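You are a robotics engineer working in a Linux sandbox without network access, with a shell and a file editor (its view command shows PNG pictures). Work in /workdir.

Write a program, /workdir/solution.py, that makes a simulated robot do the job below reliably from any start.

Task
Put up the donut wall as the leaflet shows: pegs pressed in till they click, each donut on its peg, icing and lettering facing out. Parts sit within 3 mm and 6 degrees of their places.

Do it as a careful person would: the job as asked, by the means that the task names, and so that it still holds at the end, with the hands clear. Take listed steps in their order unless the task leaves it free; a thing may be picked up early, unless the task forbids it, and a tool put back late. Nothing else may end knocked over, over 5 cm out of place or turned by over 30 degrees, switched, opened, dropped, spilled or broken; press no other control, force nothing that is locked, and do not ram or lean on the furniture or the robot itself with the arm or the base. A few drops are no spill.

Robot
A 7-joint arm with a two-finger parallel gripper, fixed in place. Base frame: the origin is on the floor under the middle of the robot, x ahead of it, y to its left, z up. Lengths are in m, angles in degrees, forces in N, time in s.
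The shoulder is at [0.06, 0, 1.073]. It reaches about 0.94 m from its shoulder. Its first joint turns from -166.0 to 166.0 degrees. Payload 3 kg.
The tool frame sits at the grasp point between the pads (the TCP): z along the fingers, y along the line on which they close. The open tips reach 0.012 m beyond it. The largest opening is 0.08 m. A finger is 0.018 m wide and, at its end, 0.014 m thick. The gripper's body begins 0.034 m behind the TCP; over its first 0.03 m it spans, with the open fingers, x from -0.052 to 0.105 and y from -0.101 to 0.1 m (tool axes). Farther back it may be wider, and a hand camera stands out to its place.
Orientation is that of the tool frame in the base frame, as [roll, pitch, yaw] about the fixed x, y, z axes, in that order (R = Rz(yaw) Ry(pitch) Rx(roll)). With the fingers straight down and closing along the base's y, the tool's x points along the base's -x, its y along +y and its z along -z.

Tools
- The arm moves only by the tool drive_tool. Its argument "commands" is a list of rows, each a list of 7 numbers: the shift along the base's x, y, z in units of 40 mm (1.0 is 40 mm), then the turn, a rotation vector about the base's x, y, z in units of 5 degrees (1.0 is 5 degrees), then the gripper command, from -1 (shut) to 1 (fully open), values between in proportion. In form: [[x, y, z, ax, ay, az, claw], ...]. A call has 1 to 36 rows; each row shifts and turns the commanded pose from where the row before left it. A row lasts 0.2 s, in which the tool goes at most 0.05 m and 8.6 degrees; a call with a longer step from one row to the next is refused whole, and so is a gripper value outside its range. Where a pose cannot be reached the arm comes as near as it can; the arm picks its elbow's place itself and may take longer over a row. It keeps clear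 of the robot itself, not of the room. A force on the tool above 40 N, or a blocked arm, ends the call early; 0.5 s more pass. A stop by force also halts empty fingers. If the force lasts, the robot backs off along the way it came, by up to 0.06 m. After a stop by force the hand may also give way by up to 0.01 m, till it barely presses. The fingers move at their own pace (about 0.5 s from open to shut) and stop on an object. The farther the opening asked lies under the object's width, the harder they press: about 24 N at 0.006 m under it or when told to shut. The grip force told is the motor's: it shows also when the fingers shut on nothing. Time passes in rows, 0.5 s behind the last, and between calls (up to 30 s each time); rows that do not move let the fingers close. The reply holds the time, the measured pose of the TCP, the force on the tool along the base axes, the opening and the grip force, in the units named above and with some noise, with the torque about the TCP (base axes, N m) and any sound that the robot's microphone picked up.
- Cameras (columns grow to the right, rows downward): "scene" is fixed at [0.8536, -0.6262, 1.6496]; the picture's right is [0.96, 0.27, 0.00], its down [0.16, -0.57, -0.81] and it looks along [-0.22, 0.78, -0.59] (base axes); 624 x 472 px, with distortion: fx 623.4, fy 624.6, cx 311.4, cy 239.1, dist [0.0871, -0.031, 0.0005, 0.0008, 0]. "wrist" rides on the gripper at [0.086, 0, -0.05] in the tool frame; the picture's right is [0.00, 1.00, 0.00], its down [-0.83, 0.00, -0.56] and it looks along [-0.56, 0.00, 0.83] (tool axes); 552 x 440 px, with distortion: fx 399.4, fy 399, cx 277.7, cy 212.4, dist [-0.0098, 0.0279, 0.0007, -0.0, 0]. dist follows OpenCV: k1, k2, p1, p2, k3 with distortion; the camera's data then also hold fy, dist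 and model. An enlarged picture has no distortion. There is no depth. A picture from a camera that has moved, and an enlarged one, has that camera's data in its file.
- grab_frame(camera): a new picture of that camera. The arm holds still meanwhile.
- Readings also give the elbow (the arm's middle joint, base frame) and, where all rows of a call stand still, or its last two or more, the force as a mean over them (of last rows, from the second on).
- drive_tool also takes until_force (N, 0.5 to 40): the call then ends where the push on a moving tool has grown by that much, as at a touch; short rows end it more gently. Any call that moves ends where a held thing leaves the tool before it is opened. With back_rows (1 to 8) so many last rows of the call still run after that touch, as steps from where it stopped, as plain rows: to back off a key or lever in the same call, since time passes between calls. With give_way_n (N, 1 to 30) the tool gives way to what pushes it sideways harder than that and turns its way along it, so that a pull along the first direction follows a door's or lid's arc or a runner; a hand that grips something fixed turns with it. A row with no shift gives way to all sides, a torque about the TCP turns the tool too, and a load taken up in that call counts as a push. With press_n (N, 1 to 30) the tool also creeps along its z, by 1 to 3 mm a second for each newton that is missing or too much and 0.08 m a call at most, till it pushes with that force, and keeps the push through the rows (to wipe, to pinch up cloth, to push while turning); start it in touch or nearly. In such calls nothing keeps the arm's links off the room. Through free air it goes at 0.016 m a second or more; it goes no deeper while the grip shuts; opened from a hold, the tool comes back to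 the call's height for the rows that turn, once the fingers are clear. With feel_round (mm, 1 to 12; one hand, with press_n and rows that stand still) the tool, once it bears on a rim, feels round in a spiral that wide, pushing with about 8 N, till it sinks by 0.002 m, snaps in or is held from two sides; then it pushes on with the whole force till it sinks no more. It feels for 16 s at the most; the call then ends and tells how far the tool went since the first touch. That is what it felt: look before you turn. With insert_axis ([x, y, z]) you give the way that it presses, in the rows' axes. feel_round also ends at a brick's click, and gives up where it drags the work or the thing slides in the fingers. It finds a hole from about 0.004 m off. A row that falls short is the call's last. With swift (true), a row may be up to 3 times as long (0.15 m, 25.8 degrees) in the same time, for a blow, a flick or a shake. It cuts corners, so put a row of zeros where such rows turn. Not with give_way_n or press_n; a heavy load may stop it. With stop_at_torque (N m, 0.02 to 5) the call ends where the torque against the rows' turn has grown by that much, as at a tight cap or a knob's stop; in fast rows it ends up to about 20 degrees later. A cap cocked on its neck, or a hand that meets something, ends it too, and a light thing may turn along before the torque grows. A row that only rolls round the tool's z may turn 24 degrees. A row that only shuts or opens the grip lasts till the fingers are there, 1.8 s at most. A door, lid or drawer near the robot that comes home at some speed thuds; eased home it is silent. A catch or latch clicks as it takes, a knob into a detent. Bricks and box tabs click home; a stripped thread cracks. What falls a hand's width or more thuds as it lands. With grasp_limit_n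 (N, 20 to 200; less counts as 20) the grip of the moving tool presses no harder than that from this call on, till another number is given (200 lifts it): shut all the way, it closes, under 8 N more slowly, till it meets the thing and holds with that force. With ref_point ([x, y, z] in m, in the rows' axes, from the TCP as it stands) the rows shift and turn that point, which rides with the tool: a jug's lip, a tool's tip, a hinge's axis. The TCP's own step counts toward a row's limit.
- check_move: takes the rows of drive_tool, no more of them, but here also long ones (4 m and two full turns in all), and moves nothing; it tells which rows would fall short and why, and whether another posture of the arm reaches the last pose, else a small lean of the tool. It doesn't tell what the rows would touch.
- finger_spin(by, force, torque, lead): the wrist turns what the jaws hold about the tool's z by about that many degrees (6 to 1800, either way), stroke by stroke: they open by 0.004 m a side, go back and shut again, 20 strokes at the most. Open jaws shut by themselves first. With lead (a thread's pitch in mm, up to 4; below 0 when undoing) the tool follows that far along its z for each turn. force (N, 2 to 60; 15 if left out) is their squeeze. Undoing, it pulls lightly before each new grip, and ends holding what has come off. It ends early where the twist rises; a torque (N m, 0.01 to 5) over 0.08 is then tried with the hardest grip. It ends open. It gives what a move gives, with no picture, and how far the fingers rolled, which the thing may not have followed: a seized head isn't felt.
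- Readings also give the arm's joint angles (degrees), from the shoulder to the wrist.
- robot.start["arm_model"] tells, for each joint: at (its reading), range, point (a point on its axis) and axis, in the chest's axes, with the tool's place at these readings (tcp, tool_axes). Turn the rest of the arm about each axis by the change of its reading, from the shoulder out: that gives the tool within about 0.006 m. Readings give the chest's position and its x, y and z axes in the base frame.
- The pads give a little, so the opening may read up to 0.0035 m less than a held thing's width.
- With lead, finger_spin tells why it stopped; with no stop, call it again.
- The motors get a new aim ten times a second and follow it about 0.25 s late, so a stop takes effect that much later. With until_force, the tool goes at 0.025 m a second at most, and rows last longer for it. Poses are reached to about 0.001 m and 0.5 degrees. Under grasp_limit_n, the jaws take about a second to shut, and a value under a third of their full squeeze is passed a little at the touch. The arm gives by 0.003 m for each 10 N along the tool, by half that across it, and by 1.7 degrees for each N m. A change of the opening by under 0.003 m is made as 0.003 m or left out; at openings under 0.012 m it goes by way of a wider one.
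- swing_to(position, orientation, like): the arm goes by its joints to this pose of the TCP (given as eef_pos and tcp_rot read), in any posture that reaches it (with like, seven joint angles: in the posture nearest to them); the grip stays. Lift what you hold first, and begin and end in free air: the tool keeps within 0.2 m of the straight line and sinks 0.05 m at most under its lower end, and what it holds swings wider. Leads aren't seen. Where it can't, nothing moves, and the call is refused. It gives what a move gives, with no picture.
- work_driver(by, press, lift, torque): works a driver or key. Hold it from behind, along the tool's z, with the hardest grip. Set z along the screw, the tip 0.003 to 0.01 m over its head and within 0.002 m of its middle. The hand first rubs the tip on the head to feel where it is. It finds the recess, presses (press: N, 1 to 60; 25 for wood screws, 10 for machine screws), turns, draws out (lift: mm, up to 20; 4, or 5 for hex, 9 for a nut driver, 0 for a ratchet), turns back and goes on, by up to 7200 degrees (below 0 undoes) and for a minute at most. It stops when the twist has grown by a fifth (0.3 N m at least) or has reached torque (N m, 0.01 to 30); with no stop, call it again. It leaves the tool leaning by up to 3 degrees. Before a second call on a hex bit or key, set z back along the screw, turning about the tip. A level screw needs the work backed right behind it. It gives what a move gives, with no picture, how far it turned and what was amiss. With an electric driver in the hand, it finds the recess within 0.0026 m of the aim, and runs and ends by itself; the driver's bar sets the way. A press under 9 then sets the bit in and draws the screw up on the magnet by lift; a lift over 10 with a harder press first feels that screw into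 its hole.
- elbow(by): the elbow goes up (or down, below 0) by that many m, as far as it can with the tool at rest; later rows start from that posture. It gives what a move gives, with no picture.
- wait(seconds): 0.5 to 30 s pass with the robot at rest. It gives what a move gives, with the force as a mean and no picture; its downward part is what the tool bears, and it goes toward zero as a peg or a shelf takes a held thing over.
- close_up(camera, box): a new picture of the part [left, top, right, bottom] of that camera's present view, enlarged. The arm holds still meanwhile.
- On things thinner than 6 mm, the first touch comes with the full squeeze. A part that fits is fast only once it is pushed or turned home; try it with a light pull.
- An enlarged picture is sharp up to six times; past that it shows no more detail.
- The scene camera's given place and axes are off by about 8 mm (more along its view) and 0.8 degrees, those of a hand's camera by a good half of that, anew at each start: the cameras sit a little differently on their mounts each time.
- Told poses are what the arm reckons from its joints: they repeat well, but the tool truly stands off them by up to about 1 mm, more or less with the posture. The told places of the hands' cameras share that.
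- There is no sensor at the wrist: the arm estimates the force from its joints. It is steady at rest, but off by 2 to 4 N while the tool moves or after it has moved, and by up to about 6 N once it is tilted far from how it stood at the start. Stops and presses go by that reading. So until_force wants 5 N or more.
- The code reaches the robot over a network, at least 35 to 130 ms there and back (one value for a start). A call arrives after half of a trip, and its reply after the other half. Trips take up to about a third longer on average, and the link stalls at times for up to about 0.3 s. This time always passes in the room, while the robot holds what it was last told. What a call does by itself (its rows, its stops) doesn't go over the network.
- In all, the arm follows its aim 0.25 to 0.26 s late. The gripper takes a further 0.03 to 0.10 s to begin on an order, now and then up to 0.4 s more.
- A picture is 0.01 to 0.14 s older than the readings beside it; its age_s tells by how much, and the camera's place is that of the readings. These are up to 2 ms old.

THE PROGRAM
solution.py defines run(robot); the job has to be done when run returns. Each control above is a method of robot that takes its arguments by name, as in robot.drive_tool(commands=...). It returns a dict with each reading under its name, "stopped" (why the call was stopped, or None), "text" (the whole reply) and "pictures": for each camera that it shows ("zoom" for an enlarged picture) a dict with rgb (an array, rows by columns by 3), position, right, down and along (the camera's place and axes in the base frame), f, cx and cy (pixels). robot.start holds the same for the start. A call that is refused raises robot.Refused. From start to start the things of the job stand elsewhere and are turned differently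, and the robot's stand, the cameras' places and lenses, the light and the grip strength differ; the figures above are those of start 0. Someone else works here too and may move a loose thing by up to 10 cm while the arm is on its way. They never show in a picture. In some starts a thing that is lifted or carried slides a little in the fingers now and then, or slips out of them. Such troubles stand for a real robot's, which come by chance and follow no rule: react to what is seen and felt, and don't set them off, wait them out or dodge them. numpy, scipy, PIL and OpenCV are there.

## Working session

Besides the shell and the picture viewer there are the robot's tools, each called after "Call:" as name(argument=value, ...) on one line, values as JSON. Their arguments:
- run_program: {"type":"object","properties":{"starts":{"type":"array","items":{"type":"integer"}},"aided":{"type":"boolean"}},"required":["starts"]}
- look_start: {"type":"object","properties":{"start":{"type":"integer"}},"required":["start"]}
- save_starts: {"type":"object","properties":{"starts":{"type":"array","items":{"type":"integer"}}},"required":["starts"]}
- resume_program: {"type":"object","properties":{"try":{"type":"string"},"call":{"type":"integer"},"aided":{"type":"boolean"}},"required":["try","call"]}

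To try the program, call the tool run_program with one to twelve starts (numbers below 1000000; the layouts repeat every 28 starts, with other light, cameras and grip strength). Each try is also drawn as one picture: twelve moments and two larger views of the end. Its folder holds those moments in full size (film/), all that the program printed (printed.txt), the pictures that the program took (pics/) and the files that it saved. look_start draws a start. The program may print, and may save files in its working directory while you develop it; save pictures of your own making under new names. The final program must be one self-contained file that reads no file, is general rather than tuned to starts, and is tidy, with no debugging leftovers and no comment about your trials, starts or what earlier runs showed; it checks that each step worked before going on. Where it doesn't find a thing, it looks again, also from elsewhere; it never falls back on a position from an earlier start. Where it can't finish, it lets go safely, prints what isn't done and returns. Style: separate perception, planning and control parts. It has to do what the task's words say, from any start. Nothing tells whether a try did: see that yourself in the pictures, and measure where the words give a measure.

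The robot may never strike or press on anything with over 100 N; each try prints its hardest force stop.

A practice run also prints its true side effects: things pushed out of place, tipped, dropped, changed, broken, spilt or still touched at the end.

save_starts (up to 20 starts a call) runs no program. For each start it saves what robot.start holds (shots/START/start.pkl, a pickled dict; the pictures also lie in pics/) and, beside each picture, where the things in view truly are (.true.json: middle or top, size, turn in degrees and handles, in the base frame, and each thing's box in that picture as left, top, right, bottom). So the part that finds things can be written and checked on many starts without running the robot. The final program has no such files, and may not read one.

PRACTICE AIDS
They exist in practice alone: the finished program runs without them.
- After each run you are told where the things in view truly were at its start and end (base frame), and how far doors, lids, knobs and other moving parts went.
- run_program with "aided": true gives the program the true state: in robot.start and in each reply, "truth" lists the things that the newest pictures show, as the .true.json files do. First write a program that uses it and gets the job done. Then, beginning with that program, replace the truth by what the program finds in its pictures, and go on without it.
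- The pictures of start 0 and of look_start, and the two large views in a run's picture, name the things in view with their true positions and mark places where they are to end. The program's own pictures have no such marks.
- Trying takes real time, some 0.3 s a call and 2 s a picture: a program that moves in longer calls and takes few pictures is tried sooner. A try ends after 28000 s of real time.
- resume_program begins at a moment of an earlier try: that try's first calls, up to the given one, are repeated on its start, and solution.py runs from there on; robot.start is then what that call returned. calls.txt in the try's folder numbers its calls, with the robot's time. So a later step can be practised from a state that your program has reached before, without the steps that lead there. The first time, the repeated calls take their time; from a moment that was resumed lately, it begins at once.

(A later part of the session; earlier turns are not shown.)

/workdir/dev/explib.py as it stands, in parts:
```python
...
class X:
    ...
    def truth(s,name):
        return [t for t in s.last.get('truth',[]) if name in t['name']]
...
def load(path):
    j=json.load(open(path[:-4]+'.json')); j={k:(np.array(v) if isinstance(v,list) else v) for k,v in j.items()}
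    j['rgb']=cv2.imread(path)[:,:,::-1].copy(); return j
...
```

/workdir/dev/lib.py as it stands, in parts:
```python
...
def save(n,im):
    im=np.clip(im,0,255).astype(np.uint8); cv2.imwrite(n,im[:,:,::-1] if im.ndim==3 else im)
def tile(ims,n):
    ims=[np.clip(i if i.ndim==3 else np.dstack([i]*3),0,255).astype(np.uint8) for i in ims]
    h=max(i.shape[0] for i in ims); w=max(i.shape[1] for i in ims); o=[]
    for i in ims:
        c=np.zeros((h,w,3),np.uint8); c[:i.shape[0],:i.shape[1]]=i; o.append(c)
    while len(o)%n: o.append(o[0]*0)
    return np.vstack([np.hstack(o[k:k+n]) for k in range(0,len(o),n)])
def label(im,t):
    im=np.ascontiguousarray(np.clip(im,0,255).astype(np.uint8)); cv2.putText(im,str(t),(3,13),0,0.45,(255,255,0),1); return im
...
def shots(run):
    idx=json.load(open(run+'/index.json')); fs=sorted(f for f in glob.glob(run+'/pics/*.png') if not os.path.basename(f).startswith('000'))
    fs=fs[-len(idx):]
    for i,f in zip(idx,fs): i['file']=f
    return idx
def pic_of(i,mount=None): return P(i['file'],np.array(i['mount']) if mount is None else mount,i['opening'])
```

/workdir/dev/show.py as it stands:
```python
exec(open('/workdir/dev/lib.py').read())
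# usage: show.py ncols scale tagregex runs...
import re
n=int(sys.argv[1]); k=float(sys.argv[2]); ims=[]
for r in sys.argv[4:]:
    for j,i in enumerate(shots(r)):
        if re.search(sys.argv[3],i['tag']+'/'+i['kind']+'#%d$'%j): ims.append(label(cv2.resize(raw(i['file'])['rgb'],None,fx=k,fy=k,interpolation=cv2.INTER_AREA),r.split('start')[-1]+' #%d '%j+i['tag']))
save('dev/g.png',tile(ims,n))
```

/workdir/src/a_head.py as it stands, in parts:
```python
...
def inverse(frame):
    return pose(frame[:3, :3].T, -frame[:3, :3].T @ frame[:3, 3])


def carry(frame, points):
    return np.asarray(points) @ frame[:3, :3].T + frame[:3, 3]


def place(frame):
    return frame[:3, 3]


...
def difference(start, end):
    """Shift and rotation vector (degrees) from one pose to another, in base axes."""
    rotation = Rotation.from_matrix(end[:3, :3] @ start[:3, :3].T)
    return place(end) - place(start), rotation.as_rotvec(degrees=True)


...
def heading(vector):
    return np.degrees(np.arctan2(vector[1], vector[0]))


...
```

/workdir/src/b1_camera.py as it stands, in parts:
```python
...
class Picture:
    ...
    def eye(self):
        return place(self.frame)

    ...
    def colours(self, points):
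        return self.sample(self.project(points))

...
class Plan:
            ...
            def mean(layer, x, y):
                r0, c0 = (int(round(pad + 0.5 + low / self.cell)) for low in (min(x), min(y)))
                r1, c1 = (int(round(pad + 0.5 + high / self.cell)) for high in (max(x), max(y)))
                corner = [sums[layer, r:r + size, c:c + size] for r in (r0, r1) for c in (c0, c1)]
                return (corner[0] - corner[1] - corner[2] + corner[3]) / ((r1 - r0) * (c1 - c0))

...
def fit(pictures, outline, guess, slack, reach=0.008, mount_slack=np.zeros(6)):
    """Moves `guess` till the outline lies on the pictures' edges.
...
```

Call:
run_program(starts=[10,11,12,13,14,15,17,18,19,20,21,22], aided=true)

```text
start 10: the program ran to its end; ended at 59 s after 47 calls; force stops 0; side effects: none; picture: runs/015_start10/film.png
truly, at the start (base frame, m): peg board middle [0.108, 0.672, 0.856], turned 48.0 degrees; donut sign middle [0.013, 0.76, 0.761], turned -173.0 degrees; pink ring donut middle [0.376, 0.262, 0.75], turned 157.0 degrees; brown ring donut middle [0.568, 0.278, 0.757], turned 48.0 degrees; white ring donut middle [0.702, 0.147, 0.756], turned 25.0 degrees; white ring donut middle [0.529, 0.149, 0.757], turned 63.0 degrees; pink ring donut middle [0.636, 0.314, 0.757], turned -120.0 degrees; brown ring donut middle [0.57, 0.003, 0.75], turned 28.0 degrees; donut peg middle [0.115, 0.563, 0.773], turned -58.0 degrees; donut peg middle [0.155, 0.588, 0.773], turned -58.0 degrees; donut peg middle [0.196, 0.614, 0.773], turned -58.0 degrees; donut peg middle [0.14, 0.522, 0.773], turned -58.0 degrees; donut peg middle [0.181, 0.548, 0.773], turned -58.0 degrees; donut peg middle [0.221, 0.574, 0.773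], turned -58.0 degrees; slate platter middle [0.597, 0.195, 0.743], turned -58.0 degrees; marble foot middle [0.417, 0.467, 0.756], turned -45.0 degrees
truly, at the end (base frame, m): peg board middle [0.108, 0.672, 0.856], turned 48.0 degrees; donut sign middle [0.013, 0.76, 0.761], turned -173.0 degrees; pink ring donut middle [0.376, 0.262, 0.75], turned 157.0 degrees; brown ring donut middle [0.568, 0.278, 0.757], turned 48.0 degrees; white ring donut middle [0.702, 0.147, 0.756], turned 25.0 degrees; white ring donut middle [0.529, 0.149, 0.757], turned 63.0 degrees; pink ring donut middle [0.636, 0.314, 0.757], turned -120.0 degrees; brown ring donut middle [0.57, 0.003, 0.75], turned 28.0 degrees; donut peg middle [0.115, 0.563, 0.773], turned -58.0 degrees; donut peg middle [0.155, 0.588, 0.773], turned -58.0 degrees; donut peg middle [0.196, 0.614, 0.773], turned -58.0 degrees; donut peg middle [0.14, 0.522, 0.773], turned -58.0 degrees; donut peg middle [0.181, 0.548, 0.773], turned -58.0 degrees; donut peg middle [0.221, 0.574, 0.773], turned -58.0 degrees; slate platter middle [0.597, 0.195, 0.743], turned -58.0 degrees; donut wall leaflet middle [0.742, 0.423, 0.873], turned -45.0 degrees
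NO VIEW signtop
NO VIEW peg

start 11: the program ran to its end; ended at 71 s after 58 calls; force stops 0; side effects: none; picture: runs/015_start11/film.png
truly, at the start (base frame, m): peg board middle [0.332, 0.78, 0.856], turned 56.0 degrees; donut sign middle [0.219, 0.792, 0.761], turned 52.0 degrees; pink ring donut middle [0.435, 0.442, 0.75], turned -131.0 degrees; brown ring donut middle [0.825, 0.234, 0.757], turned -35.0 degrees; white ring donut middle [0.801, 0.326, 0.755], turned 164.0 degrees; white ring donut middle [0.673, 0.277, 0.754], turned 140.0 degrees; pink ring donut middle [0.76, 0.071, 0.757], turned 161.0 degrees; brown ring donut middle [0.478, 0.281, 0.75], turned -15.0 degrees; donut peg middle [0.352, 0.611, 0.773], turned -24.0 degrees; donut peg middle [0.371, 0.655, 0.773], turned -24.0 degrees; donut peg middle [0.391, 0.698, 0.773], turned -24.0 degrees; donut peg middle [0.396, 0.591, 0.773], turned -24.0 degrees; donut peg middle [0.415, 0.635, 0.773], turned -24.0 degrees; donut peg middle [0.434, 0.679, 0.773], turned -24.0 degrees; peg holder middle [0.393, 0.645, 0.748], turned -24.0 degrees
truly, at the end (base frame, m): peg board middle [0.332, 0.78, 0.856], turned 56.0 degrees; donut sign middle [0.219, 0.792, 0.761], turned 52.0 degrees; pink ring donut middle [0.435, 0.442, 0.75], turned -131.0 degrees; brown ring donut middle [0.825, 0.234, 0.757], turned -35.0 degrees; white ring donut middle [0.801, 0.326, 0.755], turned 164.0 degrees; white ring donut middle [0.673, 0.277, 0.754], turned 140.0 degrees; pink ring donut middle [0.76, 0.071, 0.757], turned 161.0 degrees; brown ring donut middle [0.478, 0.281, 0.75], turned -15.0 degrees; donut peg middle [0.352, 0.611, 0.773], turned -24.0 degrees; donut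 peg middle [0.371, 0.655, 0.773], turned -24.0 degrees; donut peg middle [0.391, 0.698, 0.773], turned -24.0 degrees; donut peg middle [0.396, 0.591, 0.773], turned -24.0 degrees; donut peg middle [0.415, 0.635, 0.773], turned -24.0 degrees; donut peg middle [0.434, 0.679, 0.773], turned -24.0 degrees; slate platter middle [0.742, 0.186, 0.743], turned -38.0 degrees; marble foot middle [0.594, 0.502, 0.756], turned -45.0 degrees
NO VIEW signtop

start 12: the program ran to its end; ended at 72 s after 59 calls; force stops 0; side effects: none; picture: runs/015_start12/film.png
truly, at the start (base frame, m): peg board middle [0.045, 0.64, 0.856], turned 63.0 degrees; donut sign middle [0.358, 0.709, 0.761], turned 112.0 degrees; pink ring donut middle [0.494, 0.098, 0.756], turned -144.0 degrees; brown ring donut middle [0.556, 0.237, 0.757], turned -49.0 degrees; white ring donut middle [0.564, 0.333, 0.754], turned 54.0 degrees; white ring donut middle [0.423, 0.211, 0.754], turned 71.0 degrees; pink ring donut middle [0.719, 0.194, 0.756], turned 42.0 degrees; brown ring donut middle [0.655, 0.29, 0.757], turned -156.0 degrees; donut peg middle [0.111, 0.446, 0.773], turned -26.0 degrees; donut peg middle [0.132, 0.489, 0.773], turned -26.0 degrees; donut peg middle [0.153, 0.533, 0.773], turned -26.0 degrees; donut peg middle [0.155, 0.425, 0.773], turned -26.0 degrees; donut peg middle [0.176, 0.468, 0.773], turned -26.0 degrees; donut peg middle [0.197, 0.512, 0.773], turned -26.0 degrees; slate platter middle [0.584, 0.205, 0.743], turned -49.0 degrees; marble foot middle [0.417, 0.467, 0.756], turned -45.0 degrees
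truly, at the end (base frame, m): peg board middle [0.045, 0.64, 0.856], turned 63.0 degrees; donut sign middle [0.358, 0.709, 0.761], turned 112.0 degrees; pink ring donut middle [0.494, 0.098, 0.756], turned -144.0 degrees; brown ring donut middle [0.556, 0.237, 0.757], turned -49.0 degrees; white ring donut middle [0.564, 0.333, 0.754], turned 54.0 degrees; white ring donut middle [0.423, 0.211, 0.754], turned 71.0 degrees; pink ring donut middle [0.719, 0.194, 0.756], turned 42.0 degrees; brown ring donut middle [0.655, 0.29, 0.757], turned -156.0 degrees; donut peg middle [0.111, 0.446, 0.773], turned -26.0 degrees; donut peg middle [0.132, 0.489, 0.773], turned -26.0 degrees; donut peg middle [0.153, 0.533, 0.773], turned -26.0 degrees; donut peg middle [0.155, 0.425, 0.773], turned -26.0 degrees; donut peg middle [0.176, 0.468, 0.773], turned -26.0 degrees; donut peg middle [0.197, 0.512, 0.773], turned -26.0 degrees; slate platter middle [0.584, 0.205, 0.743], turned -49.0 degrees; donut wall leaflet middle [0.742, 0.423, 0.873], turned -45.0 degrees

start 13: the program ran to its end; ended at 68 s after 54 calls; force stops 0; side effects: none; picture: runs/015_start13/film.png
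truly, at the start (base frame, m): peg board middle [0.326, 0.787, 0.856], turned 57.0 degrees; donut sign middle [0.494, 0.614, 0.761], turned 48.0 degrees; pink ring donut middle [0.48, 0.41, 0.75], turned -111.0 degrees; brown ring donut middle [0.777, 0.351, 0.75], turned -47.0 degrees; white ring donut middle [0.772, 0.036, 0.757], turned -117.0 degrees; white ring donut middle [0.544, 0.339, 0.75], turned 152.0 degrees; pink ring donut middle [0.609, 0.242, 0.75], turned 107.0 degrees; brown ring donut middle [0.766, 0.213, 0.757], turned -159.0 degrees; donut peg middle [0.32, 0.453, 0.773], turned -14.0 degrees; donut peg middle [0.332, 0.5, 0.773], turned -14.0 degrees; donut peg middle [0.344, 0.546, 0.773], turned -14.0 degrees; donut peg middle [0.367, 0.441, 0.773], turned -14.0 degrees; donut peg middle [0.378, 0.488, 0.773], turned -14.0 degrees; donut peg middle [0.39, 0.534, 0.773], turned -14.0 degrees; peg holder middle [0.355, 0.494, 0.748], turned -14.0 degrees; marble foot middle [0.629, 0.467, 0.756], turned -45.0 degrees
truly, at the end (base frame, m): peg board middle [0.326, 0.787, 0.856], turned 57.0 degrees; donut sign middle [0.494, 0.614, 0.761], turned 48.0 degrees; brown ring donut middle [0.741, 0.294, 0.75], turned -48.0 degrees; white ring donut middle [0.772, 0.036, 0.757], turned -117.0 degrees; pink ring donut middle [0.609, 0.242, 0.75], turned 107.0 degrees; donut peg middle [0.32, 0.453, 0.773], turned -14.0 degrees; donut peg middle [0.332, 0.5, 0.773], turned -14.0 degrees; donut peg middle [0.344, 0.546, 0.773], turned -14.0 degrees; donut peg middle [0.367, 0.441, 0.773], turned -14.0 degrees; donut peg middle [0.378, 0.488, 0.773], turned -14.0 degrees; donut peg middle [0.39, 0.534, 0.773], turned -14.0 degrees; slate platter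 middle [0.786, 0.163, 0.743], turned -54.0 degrees; donut wall leaflet middle [0.964, 0.405, 0.873], turned -44.0 degrees

start 14: the program ran to its end; ended at 71 s after 60 calls; force stops 0; side effects: none; picture: runs/015_start14/film.png
truly, at the start (base frame, m): peg board middle [0.098, 0.735, 0.856], turned 32.0 degrees; donut sign middle [0.6, 0.714, 0.761], turned 159.0 degrees; pink ring donut middle [0.521, 0.312, 0.75], turned -51.0 degrees; brown ring donut middle [0.406, 0.345, 0.75], turned 59.0 degrees; white ring donut middle [0.772, 0.214, 0.75], turned 70.0 degrees; white ring donut middle [0.453, 0.215, 0.754], turned 130.0 degrees; pink ring donut middle [0.664, 0.419, 0.755], turned -90.0 degrees; brown ring donut middle [0.689, 0.138, 0.75], turned -131.0 degrees; donut peg middle [0.162, 0.668, 0.773], turned -52.0 degrees; donut peg middle [0.2, 0.697, 0.773], turned -52.0 degrees; donut peg middle [0.238, 0.727, 0.773], turned -52.0 degrees; donut peg middle [0.191, 0.63, 0.773], turned -52.0 degrees; donut peg middle [0.229, 0.659, 0.773], turned -52.0 degrees; donut peg middle [0.267, 0.689, 0.773], turned -52.0 degrees
truly, at the end (base frame, m): peg board middle [0.098, 0.735, 0.856], turned 32.0 degrees; donut sign middle [0.6, 0.714, 0.761], turned 159.0 degrees; pink ring donut middle [0.521, 0.312, 0.75], turned -51.0 degrees; brown ring donut middle [0.406, 0.345, 0.75], turned 59.0 degrees; white ring donut middle [0.772, 0.214, 0.75], turned 70.0 degrees; white ring donut middle [0.453, 0.215, 0.754], turned 130.0 degrees; pink ring donut middle [0.664, 0.419, 0.755], turned -90.0 degrees; brown ring donut middle [0.689, 0.138, 0.75], turned -131.0 degrees; donut peg middle [0.162, 0.668, 0.773], turned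 -52.0 degrees; donut peg middle [0.2, 0.697, 0.773], turned -52.0 degrees; donut peg middle [0.238, 0.727, 0.773], turned -52.0 degrees; donut peg middle [0.191, 0.63, 0.773], turned -52.0 degrees; donut peg middle [0.229, 0.659, 0.773], turned -52.0 degrees; donut peg middle [0.267, 0.689, 0.773], turned -52.0 degrees; donut wall leaflet middle [0.813, 0.485, 0.873], turned -44.0 degrees; slate platter middle [0.629, 0.255, 0.743], turned -45.0 degrees
NO VIEW signtop

start 15: the program ran to its end; ended at 69 s after 55 calls; force stops 0; side effects: none; picture: runs/015_start15/film.png
truly, at the start (base frame, m): peg board middle [0.18, 0.762, 0.856], turned 27.0 degrees; donut sign middle [0.038, 0.79, 0.761], turned 38.0 degrees; pink ring donut middle [0.466, 0.376, 0.75], turned 45.0 degrees; brown ring donut middle [0.587, 0.344, 0.756], turned -130.0 degrees; white ring donut middle [0.596, 0.162, 0.757], turned 123.0 degrees; white ring donut middle [0.692, 0.347, 0.757], turned -13.0 degrees; pink ring donut middle [0.629, 0.081, 0.75], turned 125.0 degrees; brown ring donut middle [0.711, 0.194, 0.756], turned 167.0 degrees; donut peg middle [0.206, 0.618, 0.773], turned -34.0 degrees; donut peg middle [0.233, 0.658, 0.773], turned -34.0 degrees; donut peg middle [0.259, 0.698, 0.773], turned -34.0 degrees; donut peg middle [0.246, 0.591, 0.773], turned -34.0 degrees; donut peg middle [0.272, 0.631, 0.773], turned -34.0 degrees; donut peg middle [0.299, 0.671, 0.773], turned -34.0 degrees; marble foot middle [0.488, 0.537, 0.756], turned -45.0 degrees; peg holder middle [0.252, 0.645, 0.748], turned -34.0 degrees
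truly, at the end (base frame, m): peg board middle [0.18, 0.762, 0.856], turned 27.0 degrees; pink ring donut middle [0.466, 0.376, 0.75], turned 45.0 degrees; white ring donut middle [0.596, 0.162, 0.757], turned 123.0 degrees; pink ring donut middle [0.629, 0.081, 0.75], turned 125.0 degrees; brown ring donut middle [0.711, 0.194, 0.756], turned 167.0 degrees; slate platter middle [0.646, 0.265, 0.743], turned -48.0 degrees; donut wall leaflet middle [0.812, 0.494, 0.873], turned -45.0 degrees; marble foot middle [0.488, 0.537, 0.756], turned -45.0 degrees
NO VIEW signtop

start 17: the program ran to its end; ended at 74 s after 56 calls; force stops 0; side effects: none; picture: runs/015_start17/film.png
truly, at the start (base frame, m): peg board middle [0.42, 0.651, 0.856], turned 64.0 degrees; donut sign middle [0.497, 0.526, 0.761], turned -6.0 degrees; pink ring donut middle [0.897, -0.008, 0.755], turned -47.0 degrees; brown ring donut middle [0.616, 0.206, 0.75], turned -105.0 degrees; white ring donut middle [0.762, 0.061, 0.757], turned 116.0 degrees; white ring donut middle [0.829, -0.138, 0.75], turned 155.0 degrees; pink ring donut middle [0.558, 0.134, 0.75], turned -140.0 degrees; brown ring donut middle [0.809, -0.029, 0.757], turned -104.0 degrees; donut peg middle [0.418, 0.314, 0.773], turned -56.0 degrees; donut peg middle [0.457, 0.341, 0.773], turned -56.0 degrees; donut peg middle [0.497, 0.368, 0.773], turned -56.0 degrees; donut peg middle [0.445, 0.274, 0.773], turned -56.0 degrees; donut peg middle [0.484, 0.301, 0.773], turned -56.0 degrees; donut peg middle [0.524, 0.328, 0.773], turned -56.0 degrees; peg holder middle [0.471, 0.321, 0.748], turned -56.0 degrees
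truly, at the end (base frame, m): peg board middle [0.42, 0.651, 0.856], turned 64.0 degrees; donut sign middle [0.497, 0.526, 0.761], turned -6.0 degrees; pink ring donut middle [0.897, -0.008, 0.755], turned -47.0 degrees; white ring donut middle [0.762, 0.061, 0.757], turned 116.0 degrees; white ring donut middle [0.829, -0.138, 0.75], turned 155.0 degrees; pink ring donut middle [0.558, 0.134, 0.75], turned -140.0 degrees; brown ring donut middle [0.809, -0.029, 0.757], turned -104.0 degrees; donut peg middle [0.457, 0.341, 0.773], turned -56.0 degrees; donut peg middle [0.445, 0.274, 0.773], turned -56.0 degrees; donut peg middle [0.484, 0.301, 0.773], turned -56.0 degrees; slate platter middle [0.792, 0.037, 0.743], turned -47.0 degrees; marble foot middle [0.7, 0.325, 0.756], turned -45.0 degrees; donut wall leaflet middle [1.023, 0.268, 0.873], turned -44.0 degrees; peg holder middle [0.471, 0.321, 0.748], turned -56.0 degrees

start 18: the program ran to its end; ended at 70 s after 55 calls; force stops 0; side effects: none; picture: runs/015_start18/film.png
truly, at the start (base frame, m): peg board middle [0.177, 0.671, 0.856], turned 26.0 degrees; donut sign middle [0.514, 0.336, 0.761], turned -41.0 degrees; pink ring donut middle [0.485, 0.235, 0.75], turned 17.0 degrees; brown ring donut middle [0.62, 0.046, 0.752], turned -148.0 degrees; white ring donut middle [0.73, 0.212, 0.757], turned -34.0 degrees; white ring donut middle [0.839, 0.258, 0.755], turned 19.0 degrees; pink ring donut middle [0.408, 0.419, 0.75], turned 29.0 degrees; brown ring donut middle [0.713, 0.114, 0.757], turned 146.0 degrees; donut peg middle [0.221, 0.458, 0.773], turned -30.0 degrees; donut peg middle [0.245, 0.5, 0.773], turned -30.0 degrees; donut peg middle [0.268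, 0.542, 0.773], turned -30.0 degrees; donut peg middle [0.263, 0.434, 0.773], turned -30.0 degrees; donut peg middle [0.286, 0.476, 0.773], turned -30.0 degrees; donut peg middle [0.31, 0.518, 0.773], turned -30.0 degrees; slate platter middle [0.686, 0.205, 0.743], turned -47.0 degrees
truly, at the end (base frame, m): peg board middle [0.177, 0.671, 0.856], turned 26.0 degrees; donut sign middle [0.514, 0.336, 0.761], turned -41.0 degrees; pink ring donut middle [0.485, 0.235, 0.75], turned 17.0 degrees; brown ring donut middle [0.62, 0.046, 0.752], turned -148.0 degrees; white ring donut middle [0.73, 0.212, 0.757], turned -34.0 degrees; white ring donut middle [0.839, 0.258, 0.755], turned 19.0 degrees; pink ring donut middle [0.408, 0.419, 0.75], turned 29.0 degrees; brown ring donut middle [0.713, 0.114, 0.757], turned 146.0 degrees; donut peg middle [0.221, 0.458, 0.773], turned -30.0 degrees; donut peg middle [0.245, 0.5, 0.773], turned -30.0 degrees; donut peg middle [0.268, 0.542, 0.773], turned -30.0 degrees; donut peg middle [0.263, 0.434, 0.773], turned -30.0 degrees; donut peg middle [0.286, 0.476, 0.773], turned -30.0 degrees; donut peg middle [0.31, 0.518, 0.773], turned -30.0 degrees; slate platter middle [0.686, 0.205, 0.743], turned -47.0 degrees; donut wall leaflet middle [0.848, 0.459, 0.873], turned -45.0 degrees

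start 19: the program ran to its end; ended at 61 s after 50 calls; force stops 0; side effects: none; picture: runs/015_start19/film.png
truly, at the start (base frame, m): peg board middle [0.209, 0.712, 0.856], turned 29.0 degrees; donut sign middle [0.625, 0.647, 0.761], turned 150.0 degrees; pink ring donut middle [0.5, 0.322, 0.75], turned -86.0 degrees; brown ring donut middle [0.71, 0.002, 0.75], turned 19.0 degrees; white ring donut middle [0.631, 0.128, 0.757], turned 113.0 degrees; white ring donut middle [0.484, 0.212, 0.75], turned 112.0 degrees; pink ring donut middle [0.364, 0.388, 0.75], turned 149.0 degrees; brown ring donut middle [0.757, 0.08, 0.75], turned 116.0 degrees; donut peg middle [0.242, 0.554, 0.773], turned -59.0 degrees; donut peg middle [0.283, 0.579, 0.773], turned -59.0 degrees; donut peg middle [0.324, 0.604, 0.773], turned -59.0 degrees; donut peg middle [0.267, 0.513, 0.773], turned -59.0 degrees; donut peg middle [0.308, 0.538, 0.773], turned -59.0 degrees; donut peg middle [0.349, 0.563, 0.773], turned -59.0 degrees; slate platter middle [0.667, 0.19, 0.743], turned -45.0 degrees
truly, at the end (base frame, m): peg board middle [0.209, 0.712, 0.856], turned 29.0 degrees; donut sign middle [0.625, 0.647, 0.761], turned 150.0 degrees; brown ring donut middle [0.71, 0.002, 0.75], turned 19.0 degrees; white ring donut middle [0.631, 0.128, 0.757], turned 113.0 degrees; white ring donut middle [0.484, 0.212, 0.75], turned 112.0 degrees; pink ring donut middle [0.364, 0.388, 0.75], turned 149.0 degrees; brown ring donut middle [0.757, 0.08, 0.75], turned 116.0 degrees; slate platter middle [0.667, 0.19, 0.743], turned -45.0 degrees; marble foot middle [0.559, 0.467, 0.756], turned -45.0 degrees; donut wall leaflet middle [0.883, 0.423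, 0.873], turned -45.0 degrees
NO VIEW signtop

start 20: the program ran to its end; ended at 82 s after 63 calls; force stops 0; side effects: none; picture: runs/015_start20/film.png
truly, at the start (base frame, m): peg board middle [0.22, 0.703, 0.856], turned 58.0 degrees; donut sign middle [0.576, 0.658, 0.761], turned 76.0 degrees; pink ring donut middle [0.467, 0.353, 0.75], turned -176.0 degrees; brown ring donut middle [0.778, 0.125, 0.756], turned -109.0 degrees; white ring donut middle [0.707, 0.19, 0.757], turned 49.0 degrees; white ring donut middle [0.659, 0.282, 0.756], turned 177.0 degrees; pink ring donut middle [0.326, 0.388, 0.75], turned -135.0 degrees; brown ring donut middle [0.633, 0.032, 0.753], turned -125.0 degrees; donut peg middle [0.199, 0.516, 0.773], turned -54.0 degrees; donut peg middle [0.237, 0.545, 0.773], turned -54.0 degrees; donut peg middle [0.276, 0.573, 0.773], turned -54.0 degrees; donut peg middle [0.227, 0.478, 0.773], turned -54.0 degrees; donut peg middle [0.266, 0.506, 0.773], turned -54.0 degrees; donut peg middle [0.304, 0.535, 0.773], turned -54.0 degrees; peg holder middle [0.252, 0.526, 0.748], turned -54.0 degrees; board holder middle [0.22, 0.703, 0.757], turned -32.0 degrees
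truly, at the end (base frame, m): peg board middle [0.22, 0.703, 0.856], turned 58.0 degrees; donut sign middle [0.576, 0.658, 0.761], turned 76.0 degrees; pink ring donut middle [0.467, 0.353, 0.75], turned -176.0 degrees; brown ring donut middle [0.778, 0.125, 0.756], turned -109.0 degrees; pink ring donut middle [0.326, 0.388, 0.75], turned -135.0 degrees; brown ring donut middle [0.633, 0.032, 0.753], turned -125.0 degrees; donut peg middle [0.199, 0.516, 0.773], turned -54.0 degrees; donut peg middle [0.237, 0.545, 0.773], turned -54.0 degrees; donut peg middle [0.276, 0.573, 0.773], turned -54.0 degrees; donut peg middle [0.227, 0.478, 0.773], turned -54.0 degrees; donut peg middle [0.266, 0.506, 0.773], turned -54.0 degrees; donut peg middle [0.304, 0.535, 0.773], turned -54.0 degrees; slate platter middle [0.699, 0.182, 0.743], turned -41.0 degrees; marble foot middle [0.559, 0.467, 0.756], turned -45.0 degrees; donut wall leaflet middle [0.877, 0.418, 0.873], turned -44.0 degrees

start 21: the program ran to its end; ended at 70 s after 57 calls; force stops 0; side effects: none; picture: runs/015_start21/film.png
truly, at the start (base frame, m): peg board middle [0.203, 0.766, 0.856], turned 57.0 degrees; donut sign middle [0.324, 0.537, 0.761], turned 10.0 degrees; pink ring donut middle [0.668, 0.3, 0.757], turned -147.0 degrees; brown ring donut middle [0.442, 0.446, 0.75], turned 101.0 degrees; white ring donut middle [0.753, 0.4, 0.757], turned -10.0 degrees; white ring donut middle [0.834, 0.299, 0.757], turned 150.0 degrees; pink ring donut middle [0.591, 0.138, 0.75], turned -135.0 degrees; brown ring donut middle [0.782, 0.226, 0.756], turned -110.0 degrees; donut peg middle [0.246, 0.666, 0.773], turned -43.0 degrees; donut peg middle [0.278, 0.702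, 0.773], turned -43.0 degrees; donut peg middle [0.311, 0.737, 0.773], turned -43.0 degrees; donut peg middle [0.281, 0.634, 0.773], turned -43.0 degrees; donut peg middle [0.314, 0.669, 0.773], turned -43.0 degrees; donut peg middle [0.346, 0.704, 0.773], turned -43.0 degrees
truly, at the end (base frame, m): peg board middle [0.203, 0.766, 0.856], turned 57.0 degrees; pink ring donut middle [0.668, 0.3, 0.757], turned -147.0 degrees; white ring donut middle [0.753, 0.4, 0.757], turned -10.0 degrees; white ring donut middle [0.834, 0.299, 0.757], turned 150.0 degrees; pink ring donut middle [0.591, 0.138, 0.75], turned -135.0 degrees; brown ring donut middle [0.782, 0.226, 0.756], turned -110.0 degrees; donut peg middle [0.278, 0.702, 0.773], turned -43.0 degrees; donut peg middle [0.311, 0.737, 0.773], turned -43.0 degrees; donut peg middle [0.346, 0.704, 0.773], turned -43.0 degrees; slate platter middle [0.706, 0.29, 0.743], turned -47.0 degrees; donut wall leaflet middle [0.883, 0.494, 0.873], turned -45.0 degrees; marble foot middle [0.559, 0.537, 0.756], turned -45.0 degrees

start 22: the program crashed; ended at 11 s after 8 calls; force stops 0; side effects: none; picture: runs/015_start22/film.png
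truly, at the start (base frame, m): peg board middle [0.728, 0.265, 0.856], turned 21.0 degrees; donut sign middle [0.879, 0.068, 0.761], turned 150.0 degrees; pink ring donut middle [0.703, -0.316, 0.75], turned -91.0 degrees; brown ring donut middle [0.614, -0.292, 0.75], turned -71.0 degrees; white ring donut middle [0.723, -0.471, 0.757], turned 19.0 degrees; white ring donut middle [0.683, -0.573, 0.754], turned -90.0 degrees; pink ring donut middle [0.617, -0.415, 0.757], turned -68.0 degrees; brown ring donut middle [0.602, -0.119, 0.75], turned -165.0 degrees; donut peg middle [0.64, 0.124, 0.773], turned -67.0 degrees; donut peg middle [0.684, 0.142, 0.773], turned -67.0 degrees; donut peg middle [0.728, 0.161, 0.773], turned -67.0 degrees; donut peg middle [0.659, 0.079, 0.773], turned -67.0 degrees; donut peg middle [0.703, 0.098, 0.773], turned -67.0 degrees; donut peg middle [0.747, 0.117, 0.773], turned -67.0 degrees
truly, at the end (base frame, m): peg board middle [0.728, 0.265, 0.856], turned 21.0 degrees; donut sign middle [0.879, 0.068, 0.761], turned 150.0 degrees; pink ring donut middle [0.703, -0.316, 0.75], turned -91.0 degrees; brown ring donut middle [0.614, -0.292, 0.75], turned -71.0 degrees; white ring donut middle [0.723, -0.471, 0.757], turned 19.0 degrees; white ring donut middle [0.683, -0.573, 0.754], turned -90.0 degrees; pink ring donut middle [0.617, -0.415, 0.757], turned -68.0 degrees; brown ring donut middle [0.602, -0.119, 0.75], turned -165.0 degrees; donut peg middle [0.64, 0.124, 0.773], turned -67.0 degrees; donut peg middle [0.684, 0.142, 0.773], turned -67.0 degrees; donut peg middle [0.728, 0.161, 0.773], turned -67.0 degrees; donut peg middle [0.659, 0.079, 0.773], turned -67.0 degrees; donut peg middle [0.703, 0.098, 0.773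], turned -67.0 degrees; donut peg middle [0.747, 0.117, 0.773], turned -67.0 degrees
Traceback (most recent call last):
  File "solution.py", line 815, in run
    room.furnish(F); f=heading(F[:,0])
    ~~~~~~~~~~~~^^^
  File "solution.py", line 532, in furnish
    leaflet = foot @ shift(0.085, 0, 0) @ turn(Y, 35)
              ~~~~~^~~~~~~~~~~~~~~~~~~~
ValueError: matmul: Input operand 0 does not have enough dimensions (has 0, gufunc core with signature (n?,k),(k,m?)->(n?,m?) requires 1)
```

```bash
cd /workdir; python dev/show.py 6 0.45 'leaflet/zoom' runs/015_start{10,11,12,13,14,15,17,18,19,20,21}; cat > dev/t9.py <<'E'
exec(open('/workdir/dev/lib.py').read())
true={5:(.488,.467),8:(.625,.135),10:(.417,.467),11:(.594,.502),12:(.417,.467),13:(.629,.467),15:(.488,.537),17:(.7,.325),19:(.559,.467),20:(.559,.467),21:(.559,.537)}
for r in sorted(glob.glob('runs/01[45]_start*')):
    if not os.path.exists(r+'/truth.json'): continue
    s=int(r.split('start')[1]); idx=shots(r); F=np.array(json.load(open(r+'/truth.json'))['foot'])
    I=[i for i in idx if i['tag'].startswith('cal')]+[i for i in idx if i['tag']=='search'][-1:]
    out=[]
    for zs in (0,0.005):
        pics=[pic_of(i) for i in I]; t=time.time()
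        G,sup,M=fit(pics,foot_outline,F,[.01,.01,zs,0,0,2],0.012,[.005,.005,.005,.6,.6,.6])
        for p in pics: p.mount=M
        each=[fit([p],foot_outline,G,[.01,.01,0,0,0,2],0.003)[0] for p in pics]
        e=np.array([np.r_[place(inverse(G)@g)[:2]*1000,heading((inverse(G)@g)[:,0])] for g in each])
        print(s,len(I),'err',((place(G)[:2]-true.get(s,place(G)[:2]))*1000).round(1),'z %.1f yaw %.2f sup %.2f'%((G[2,3]-.74)*1000,heading(G[:,0]),sup),'mount',(place(M)*1000).round(1),difference(np.eye(4),M)[1].round(2),'spread',np.abs(e).max(0).round(2),'%.1fs'%(time.time()-t))
        if zs==0: json.dump(dict(mount=M.tolist(),foot=G.tolist()),open(r+'/cal.json','w'))
E
python dev/t9.py
```

```text
5 5 err [-1.4 -0.1] z 0.0 yaw 45.11 sup 0.99 mount [-4.   3.6 -6.4] [-0.03 -0.2   0.43] spread [0.14 0.32 0.08] 0.4s
5 5 err [-1.4 -0.2] z 0.6 yaw 45.21 sup 1.00 mount [-3.9  3.5 -7. ] [-0.07 -0.21  0.33] spread [0.02 0.2  0.07] 0.4s
8 5 err [-1.9 -0.2] z 0.0 yaw -0.20 sup 1.00 mount [-0.   1.2  0.2] [-0.15 -0.39 -0.4 ] spread [0.05 0.33 0.1 ] 0.4s
8 5 err [-1.8 -0.2] z -0.1 yaw -0.22 sup 1.00 mount [-0.   1.2  0.3] [-0.14 -0.39 -0.39] spread [0.03 0.34 0.1 ] 0.4s
10 5 err [-0.5 -0.9] z 0.0 yaw 45.16 sup 0.98 mount [-4.7  3.2  6.7] [ 0.21 -0.01  0.01] spread [0.2  0.18 0.04] 0.4s
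10 5 err [-0.5 -0.7] z -0.7 yaw 44.99 sup 0.98 mount [-4.8  3.6  7.4] [ 0.31 -0.01  0.18] spread [0.03 0.18 0.03] 0.4s
11 5 err [-0.6 -0.4] z 0.0 yaw 44.93 sup 0.98 mount [ 2.7 -2.6  1.1] [-0.43 -0.26 -0.35] spread [0.43 0.61 0.08] 0.4s
11 5 err [-0.3 -0.3] z -1.0 yaw 45.00 sup 0.97 mount [ 3.1 -2.7  2.1] [-0.44 -0.32 -0.41] spread [0.11 1.28 0.03] 0.4s
12 5 err [0.7 1. ] z 0.0 yaw 45.11 sup 0.95 mount [ 1.5 -1.7 -1.2] [-0.21 -0.15 -0.25] spread [0.37 1.62 0.07] 0.4s
12 5 err [0.9 1.3] z -1.4 yaw 44.75 sup 0.99 mount [ 1.8 -0.8  0. ] [-0.03 -0.21  0.07] spread [0.03 1.16 0.09] 0.4s
13 5 err [ 0.2 -0.5] z 0.0 yaw 45.06 sup 0.99 mount [-8.6  1.5  5.2] [ 0.07 -0.18 -0.24] spread [0.26 0.15 0.09] 0.4s
13 5 err [-7.8 -0.1] z 10.7 yaw 44.87 sup 0.83 mount [-3.5  6.2 -6.6] [ 0.76 -0.1   0.01] spread [0.18 1.05 0.16] 0.4s
14 5 err [0. 0.] z 0.0 yaw 45.03 sup 0.96 mount [-2.9 -2.  -0.9] [-0.42  0.4  -0.73] spread [0.48 0.48 0.03] 0.4s
14 5 err [0. 0.] z -1.4 yaw 44.81 sup 1.00 mount [-3.3 -1.5  0.3] [-0.3   0.45 -0.51] spread [0.09 0.47 0.06] 0.4s
15 5 err [ 0.5 -0.3] z 0.0 yaw 44.90 sup 0.99 mount [ 5.4 -0.6  7.3] [0.1  0.08 0.36] spread [0.11 0.37 0.04] 0.4s
15 5 err [ 0.5 -0.2] z -0.4 yaw 44.87 sup 0.99 mount [ 5.4 -0.5  7.6] [0.13 0.09 0.4 ] spread [0.08 0.53 0.05] 0.4s
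17 5 err [-0.6 -1.1] z 0.0 yaw 44.70 sup 0.91 mount [-3.8  0.8  8.5] [-0.51 -0.11  0.07] spread [0.57 0.58 0.06] 0.4s
17 5 err [-0.3 -0.9] z -1.1 yaw 44.87 sup 0.95 mount [-3.3  1.3  9.6] [-0.42 -0.18 -0.11] spread [0.07 0.49 0.07] 0.4s
18 5 err [0. 0.] z 0.0 yaw 45.05 sup 0.99 mount [-0.  -1.   3.1] [0.2  0.43 0.02] spread [0.19 0.38 0.04] 0.4s
18 5 err [0. 0.] z -0.7 yaw 44.97 sup 1.00 mount [-0.1 -0.7  3.8] [0.25 0.45 0.1 ] spread [0.27 0.42 0.03] 0.4s
19 5 err [-1. -2.] z 0.0 yaw 44.97 sup 0.94 mount [0.4 3.8 9.3] [ 0.31  0.17 -0.29] spread [0.52 0.17 0.1 ] 0.4s
19 5 err [-0.7 -1.7] z -1.2 yaw 44.83 sup 0.98 mount [ 0.5  3.8 10.4] [ 0.33  0.16 -0.16] spread [0.16 0.67 0.08] 0.4s
20 5 err [ 0.2 -1.6] z 0.0 yaw 45.24 sup 0.99 mount [ -2.3   1.  -15.1] [-0.    0.22 -0.02] spread [0.09 0.53 0.05] 0.4s
20 5 err [ 0.2 -1.6] z -0.3 yaw 45.24 sup 0.99 mount [ -2.3   1.  -14.8] [ 0.01  0.21 -0.02] spread [0.11 0.41 0.05] 0.4s
21 5 err [-0.1  0.9] z 0.0 yaw 45.06 sup 0.99 mount [-2.8  1.6 -8.6] [ 0.1  -0.07 -0.62] spread [0.28 0.33 0.09] 0.4s
21 5 err [0.1 1.1] z -0.9 yaw 44.93 sup 0.99 mount [-3.   1.9 -7.7] [ 0.17 -0.04 -0.47] spread [0.06 0.28 0.04] 0.4s
```

View /workdir/dev/g.png

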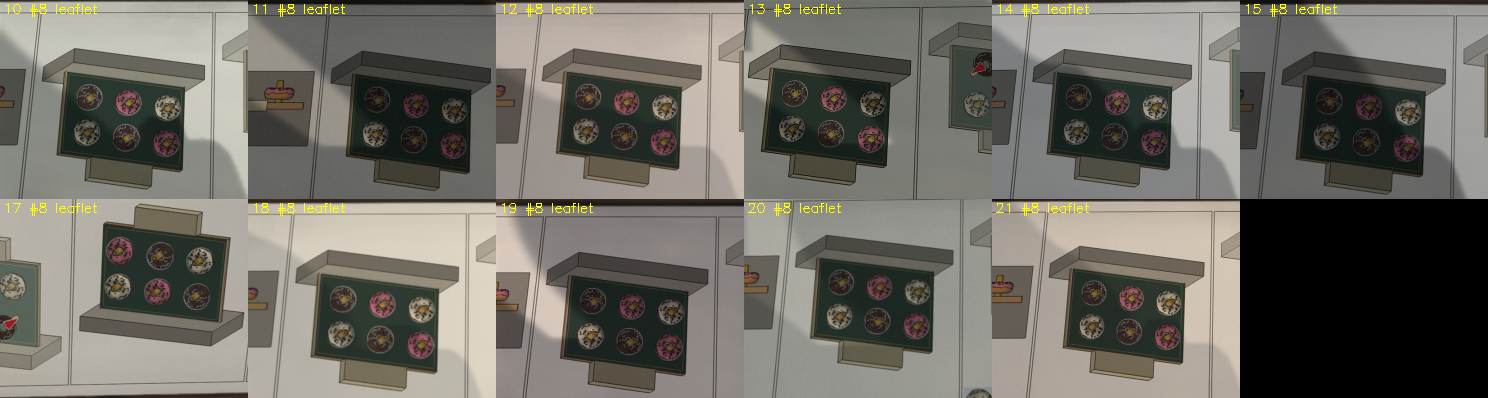

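```bash
cd /workdir; cat > dev/t10.py <<'E'
exec(open('/workdir/dev/lib.py').read())
ims=[]
for r in sorted(glob.glob('runs/01[45]_start*')):
    if not os.path.exists(r+'/truth.json'): continue
    s=int(r.split('start')[1]); idx=shots(r); F=np.array(json.load(open(r+'/truth.json'))['foot'])
    I=[i for i in idx if i['tag'].startswith('cal')]+[i for i in idx if i['tag']=='search'][-1:]
    pics=[pic_of(i) for i in I]
    G,sup,M=fit(pics,foot_outline,F,[.01,.01,0,0,0,2],0.012,[.005,.005,.008,.6,.6,.6])
    for p in pics: p.mount=M
    G,sup,M2=fit(pics,foot_outline,G,[.01,.01,0.002,0,0,2],0.002,[.005,.005,.008,.6,.6,.6]); M=M@M2
    json.dump(dict(mount=M.tolist(),foot=G.tolist()),open(r+'/cal.json','w'))
    # median picture -> fingers on the tool's x=0.0105 plane
    allp=[pic_of(i,M) for i in idx if i['kind']=='wrist']
    p=allp[0]; p.rgb=np.mean([q.rgb for q in allp],0).astype(np.float32)
    ys=np.r_[np.arange(-0.056,-0.032,0.0002),np.arange(0.032,0.056,0.0002)]; zs=np.arange(0.030,-0.012,-0.0002)
    Yg,Zg=np.meshgrid(ys,zs); im=p.colours(carry(p.tool,np.stack([Yg*0+0.0105,Yg,Zg],-1)))
    im=(im/im.mean()*90); im[90]=(0,255,0); im[:,80]=im[:,160]=(0,255,0)
    ims.append(label(im,s))
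save('dev/g.png',tile(ims,7))
E
python dev/t10.py
```

```text
(no output)
```

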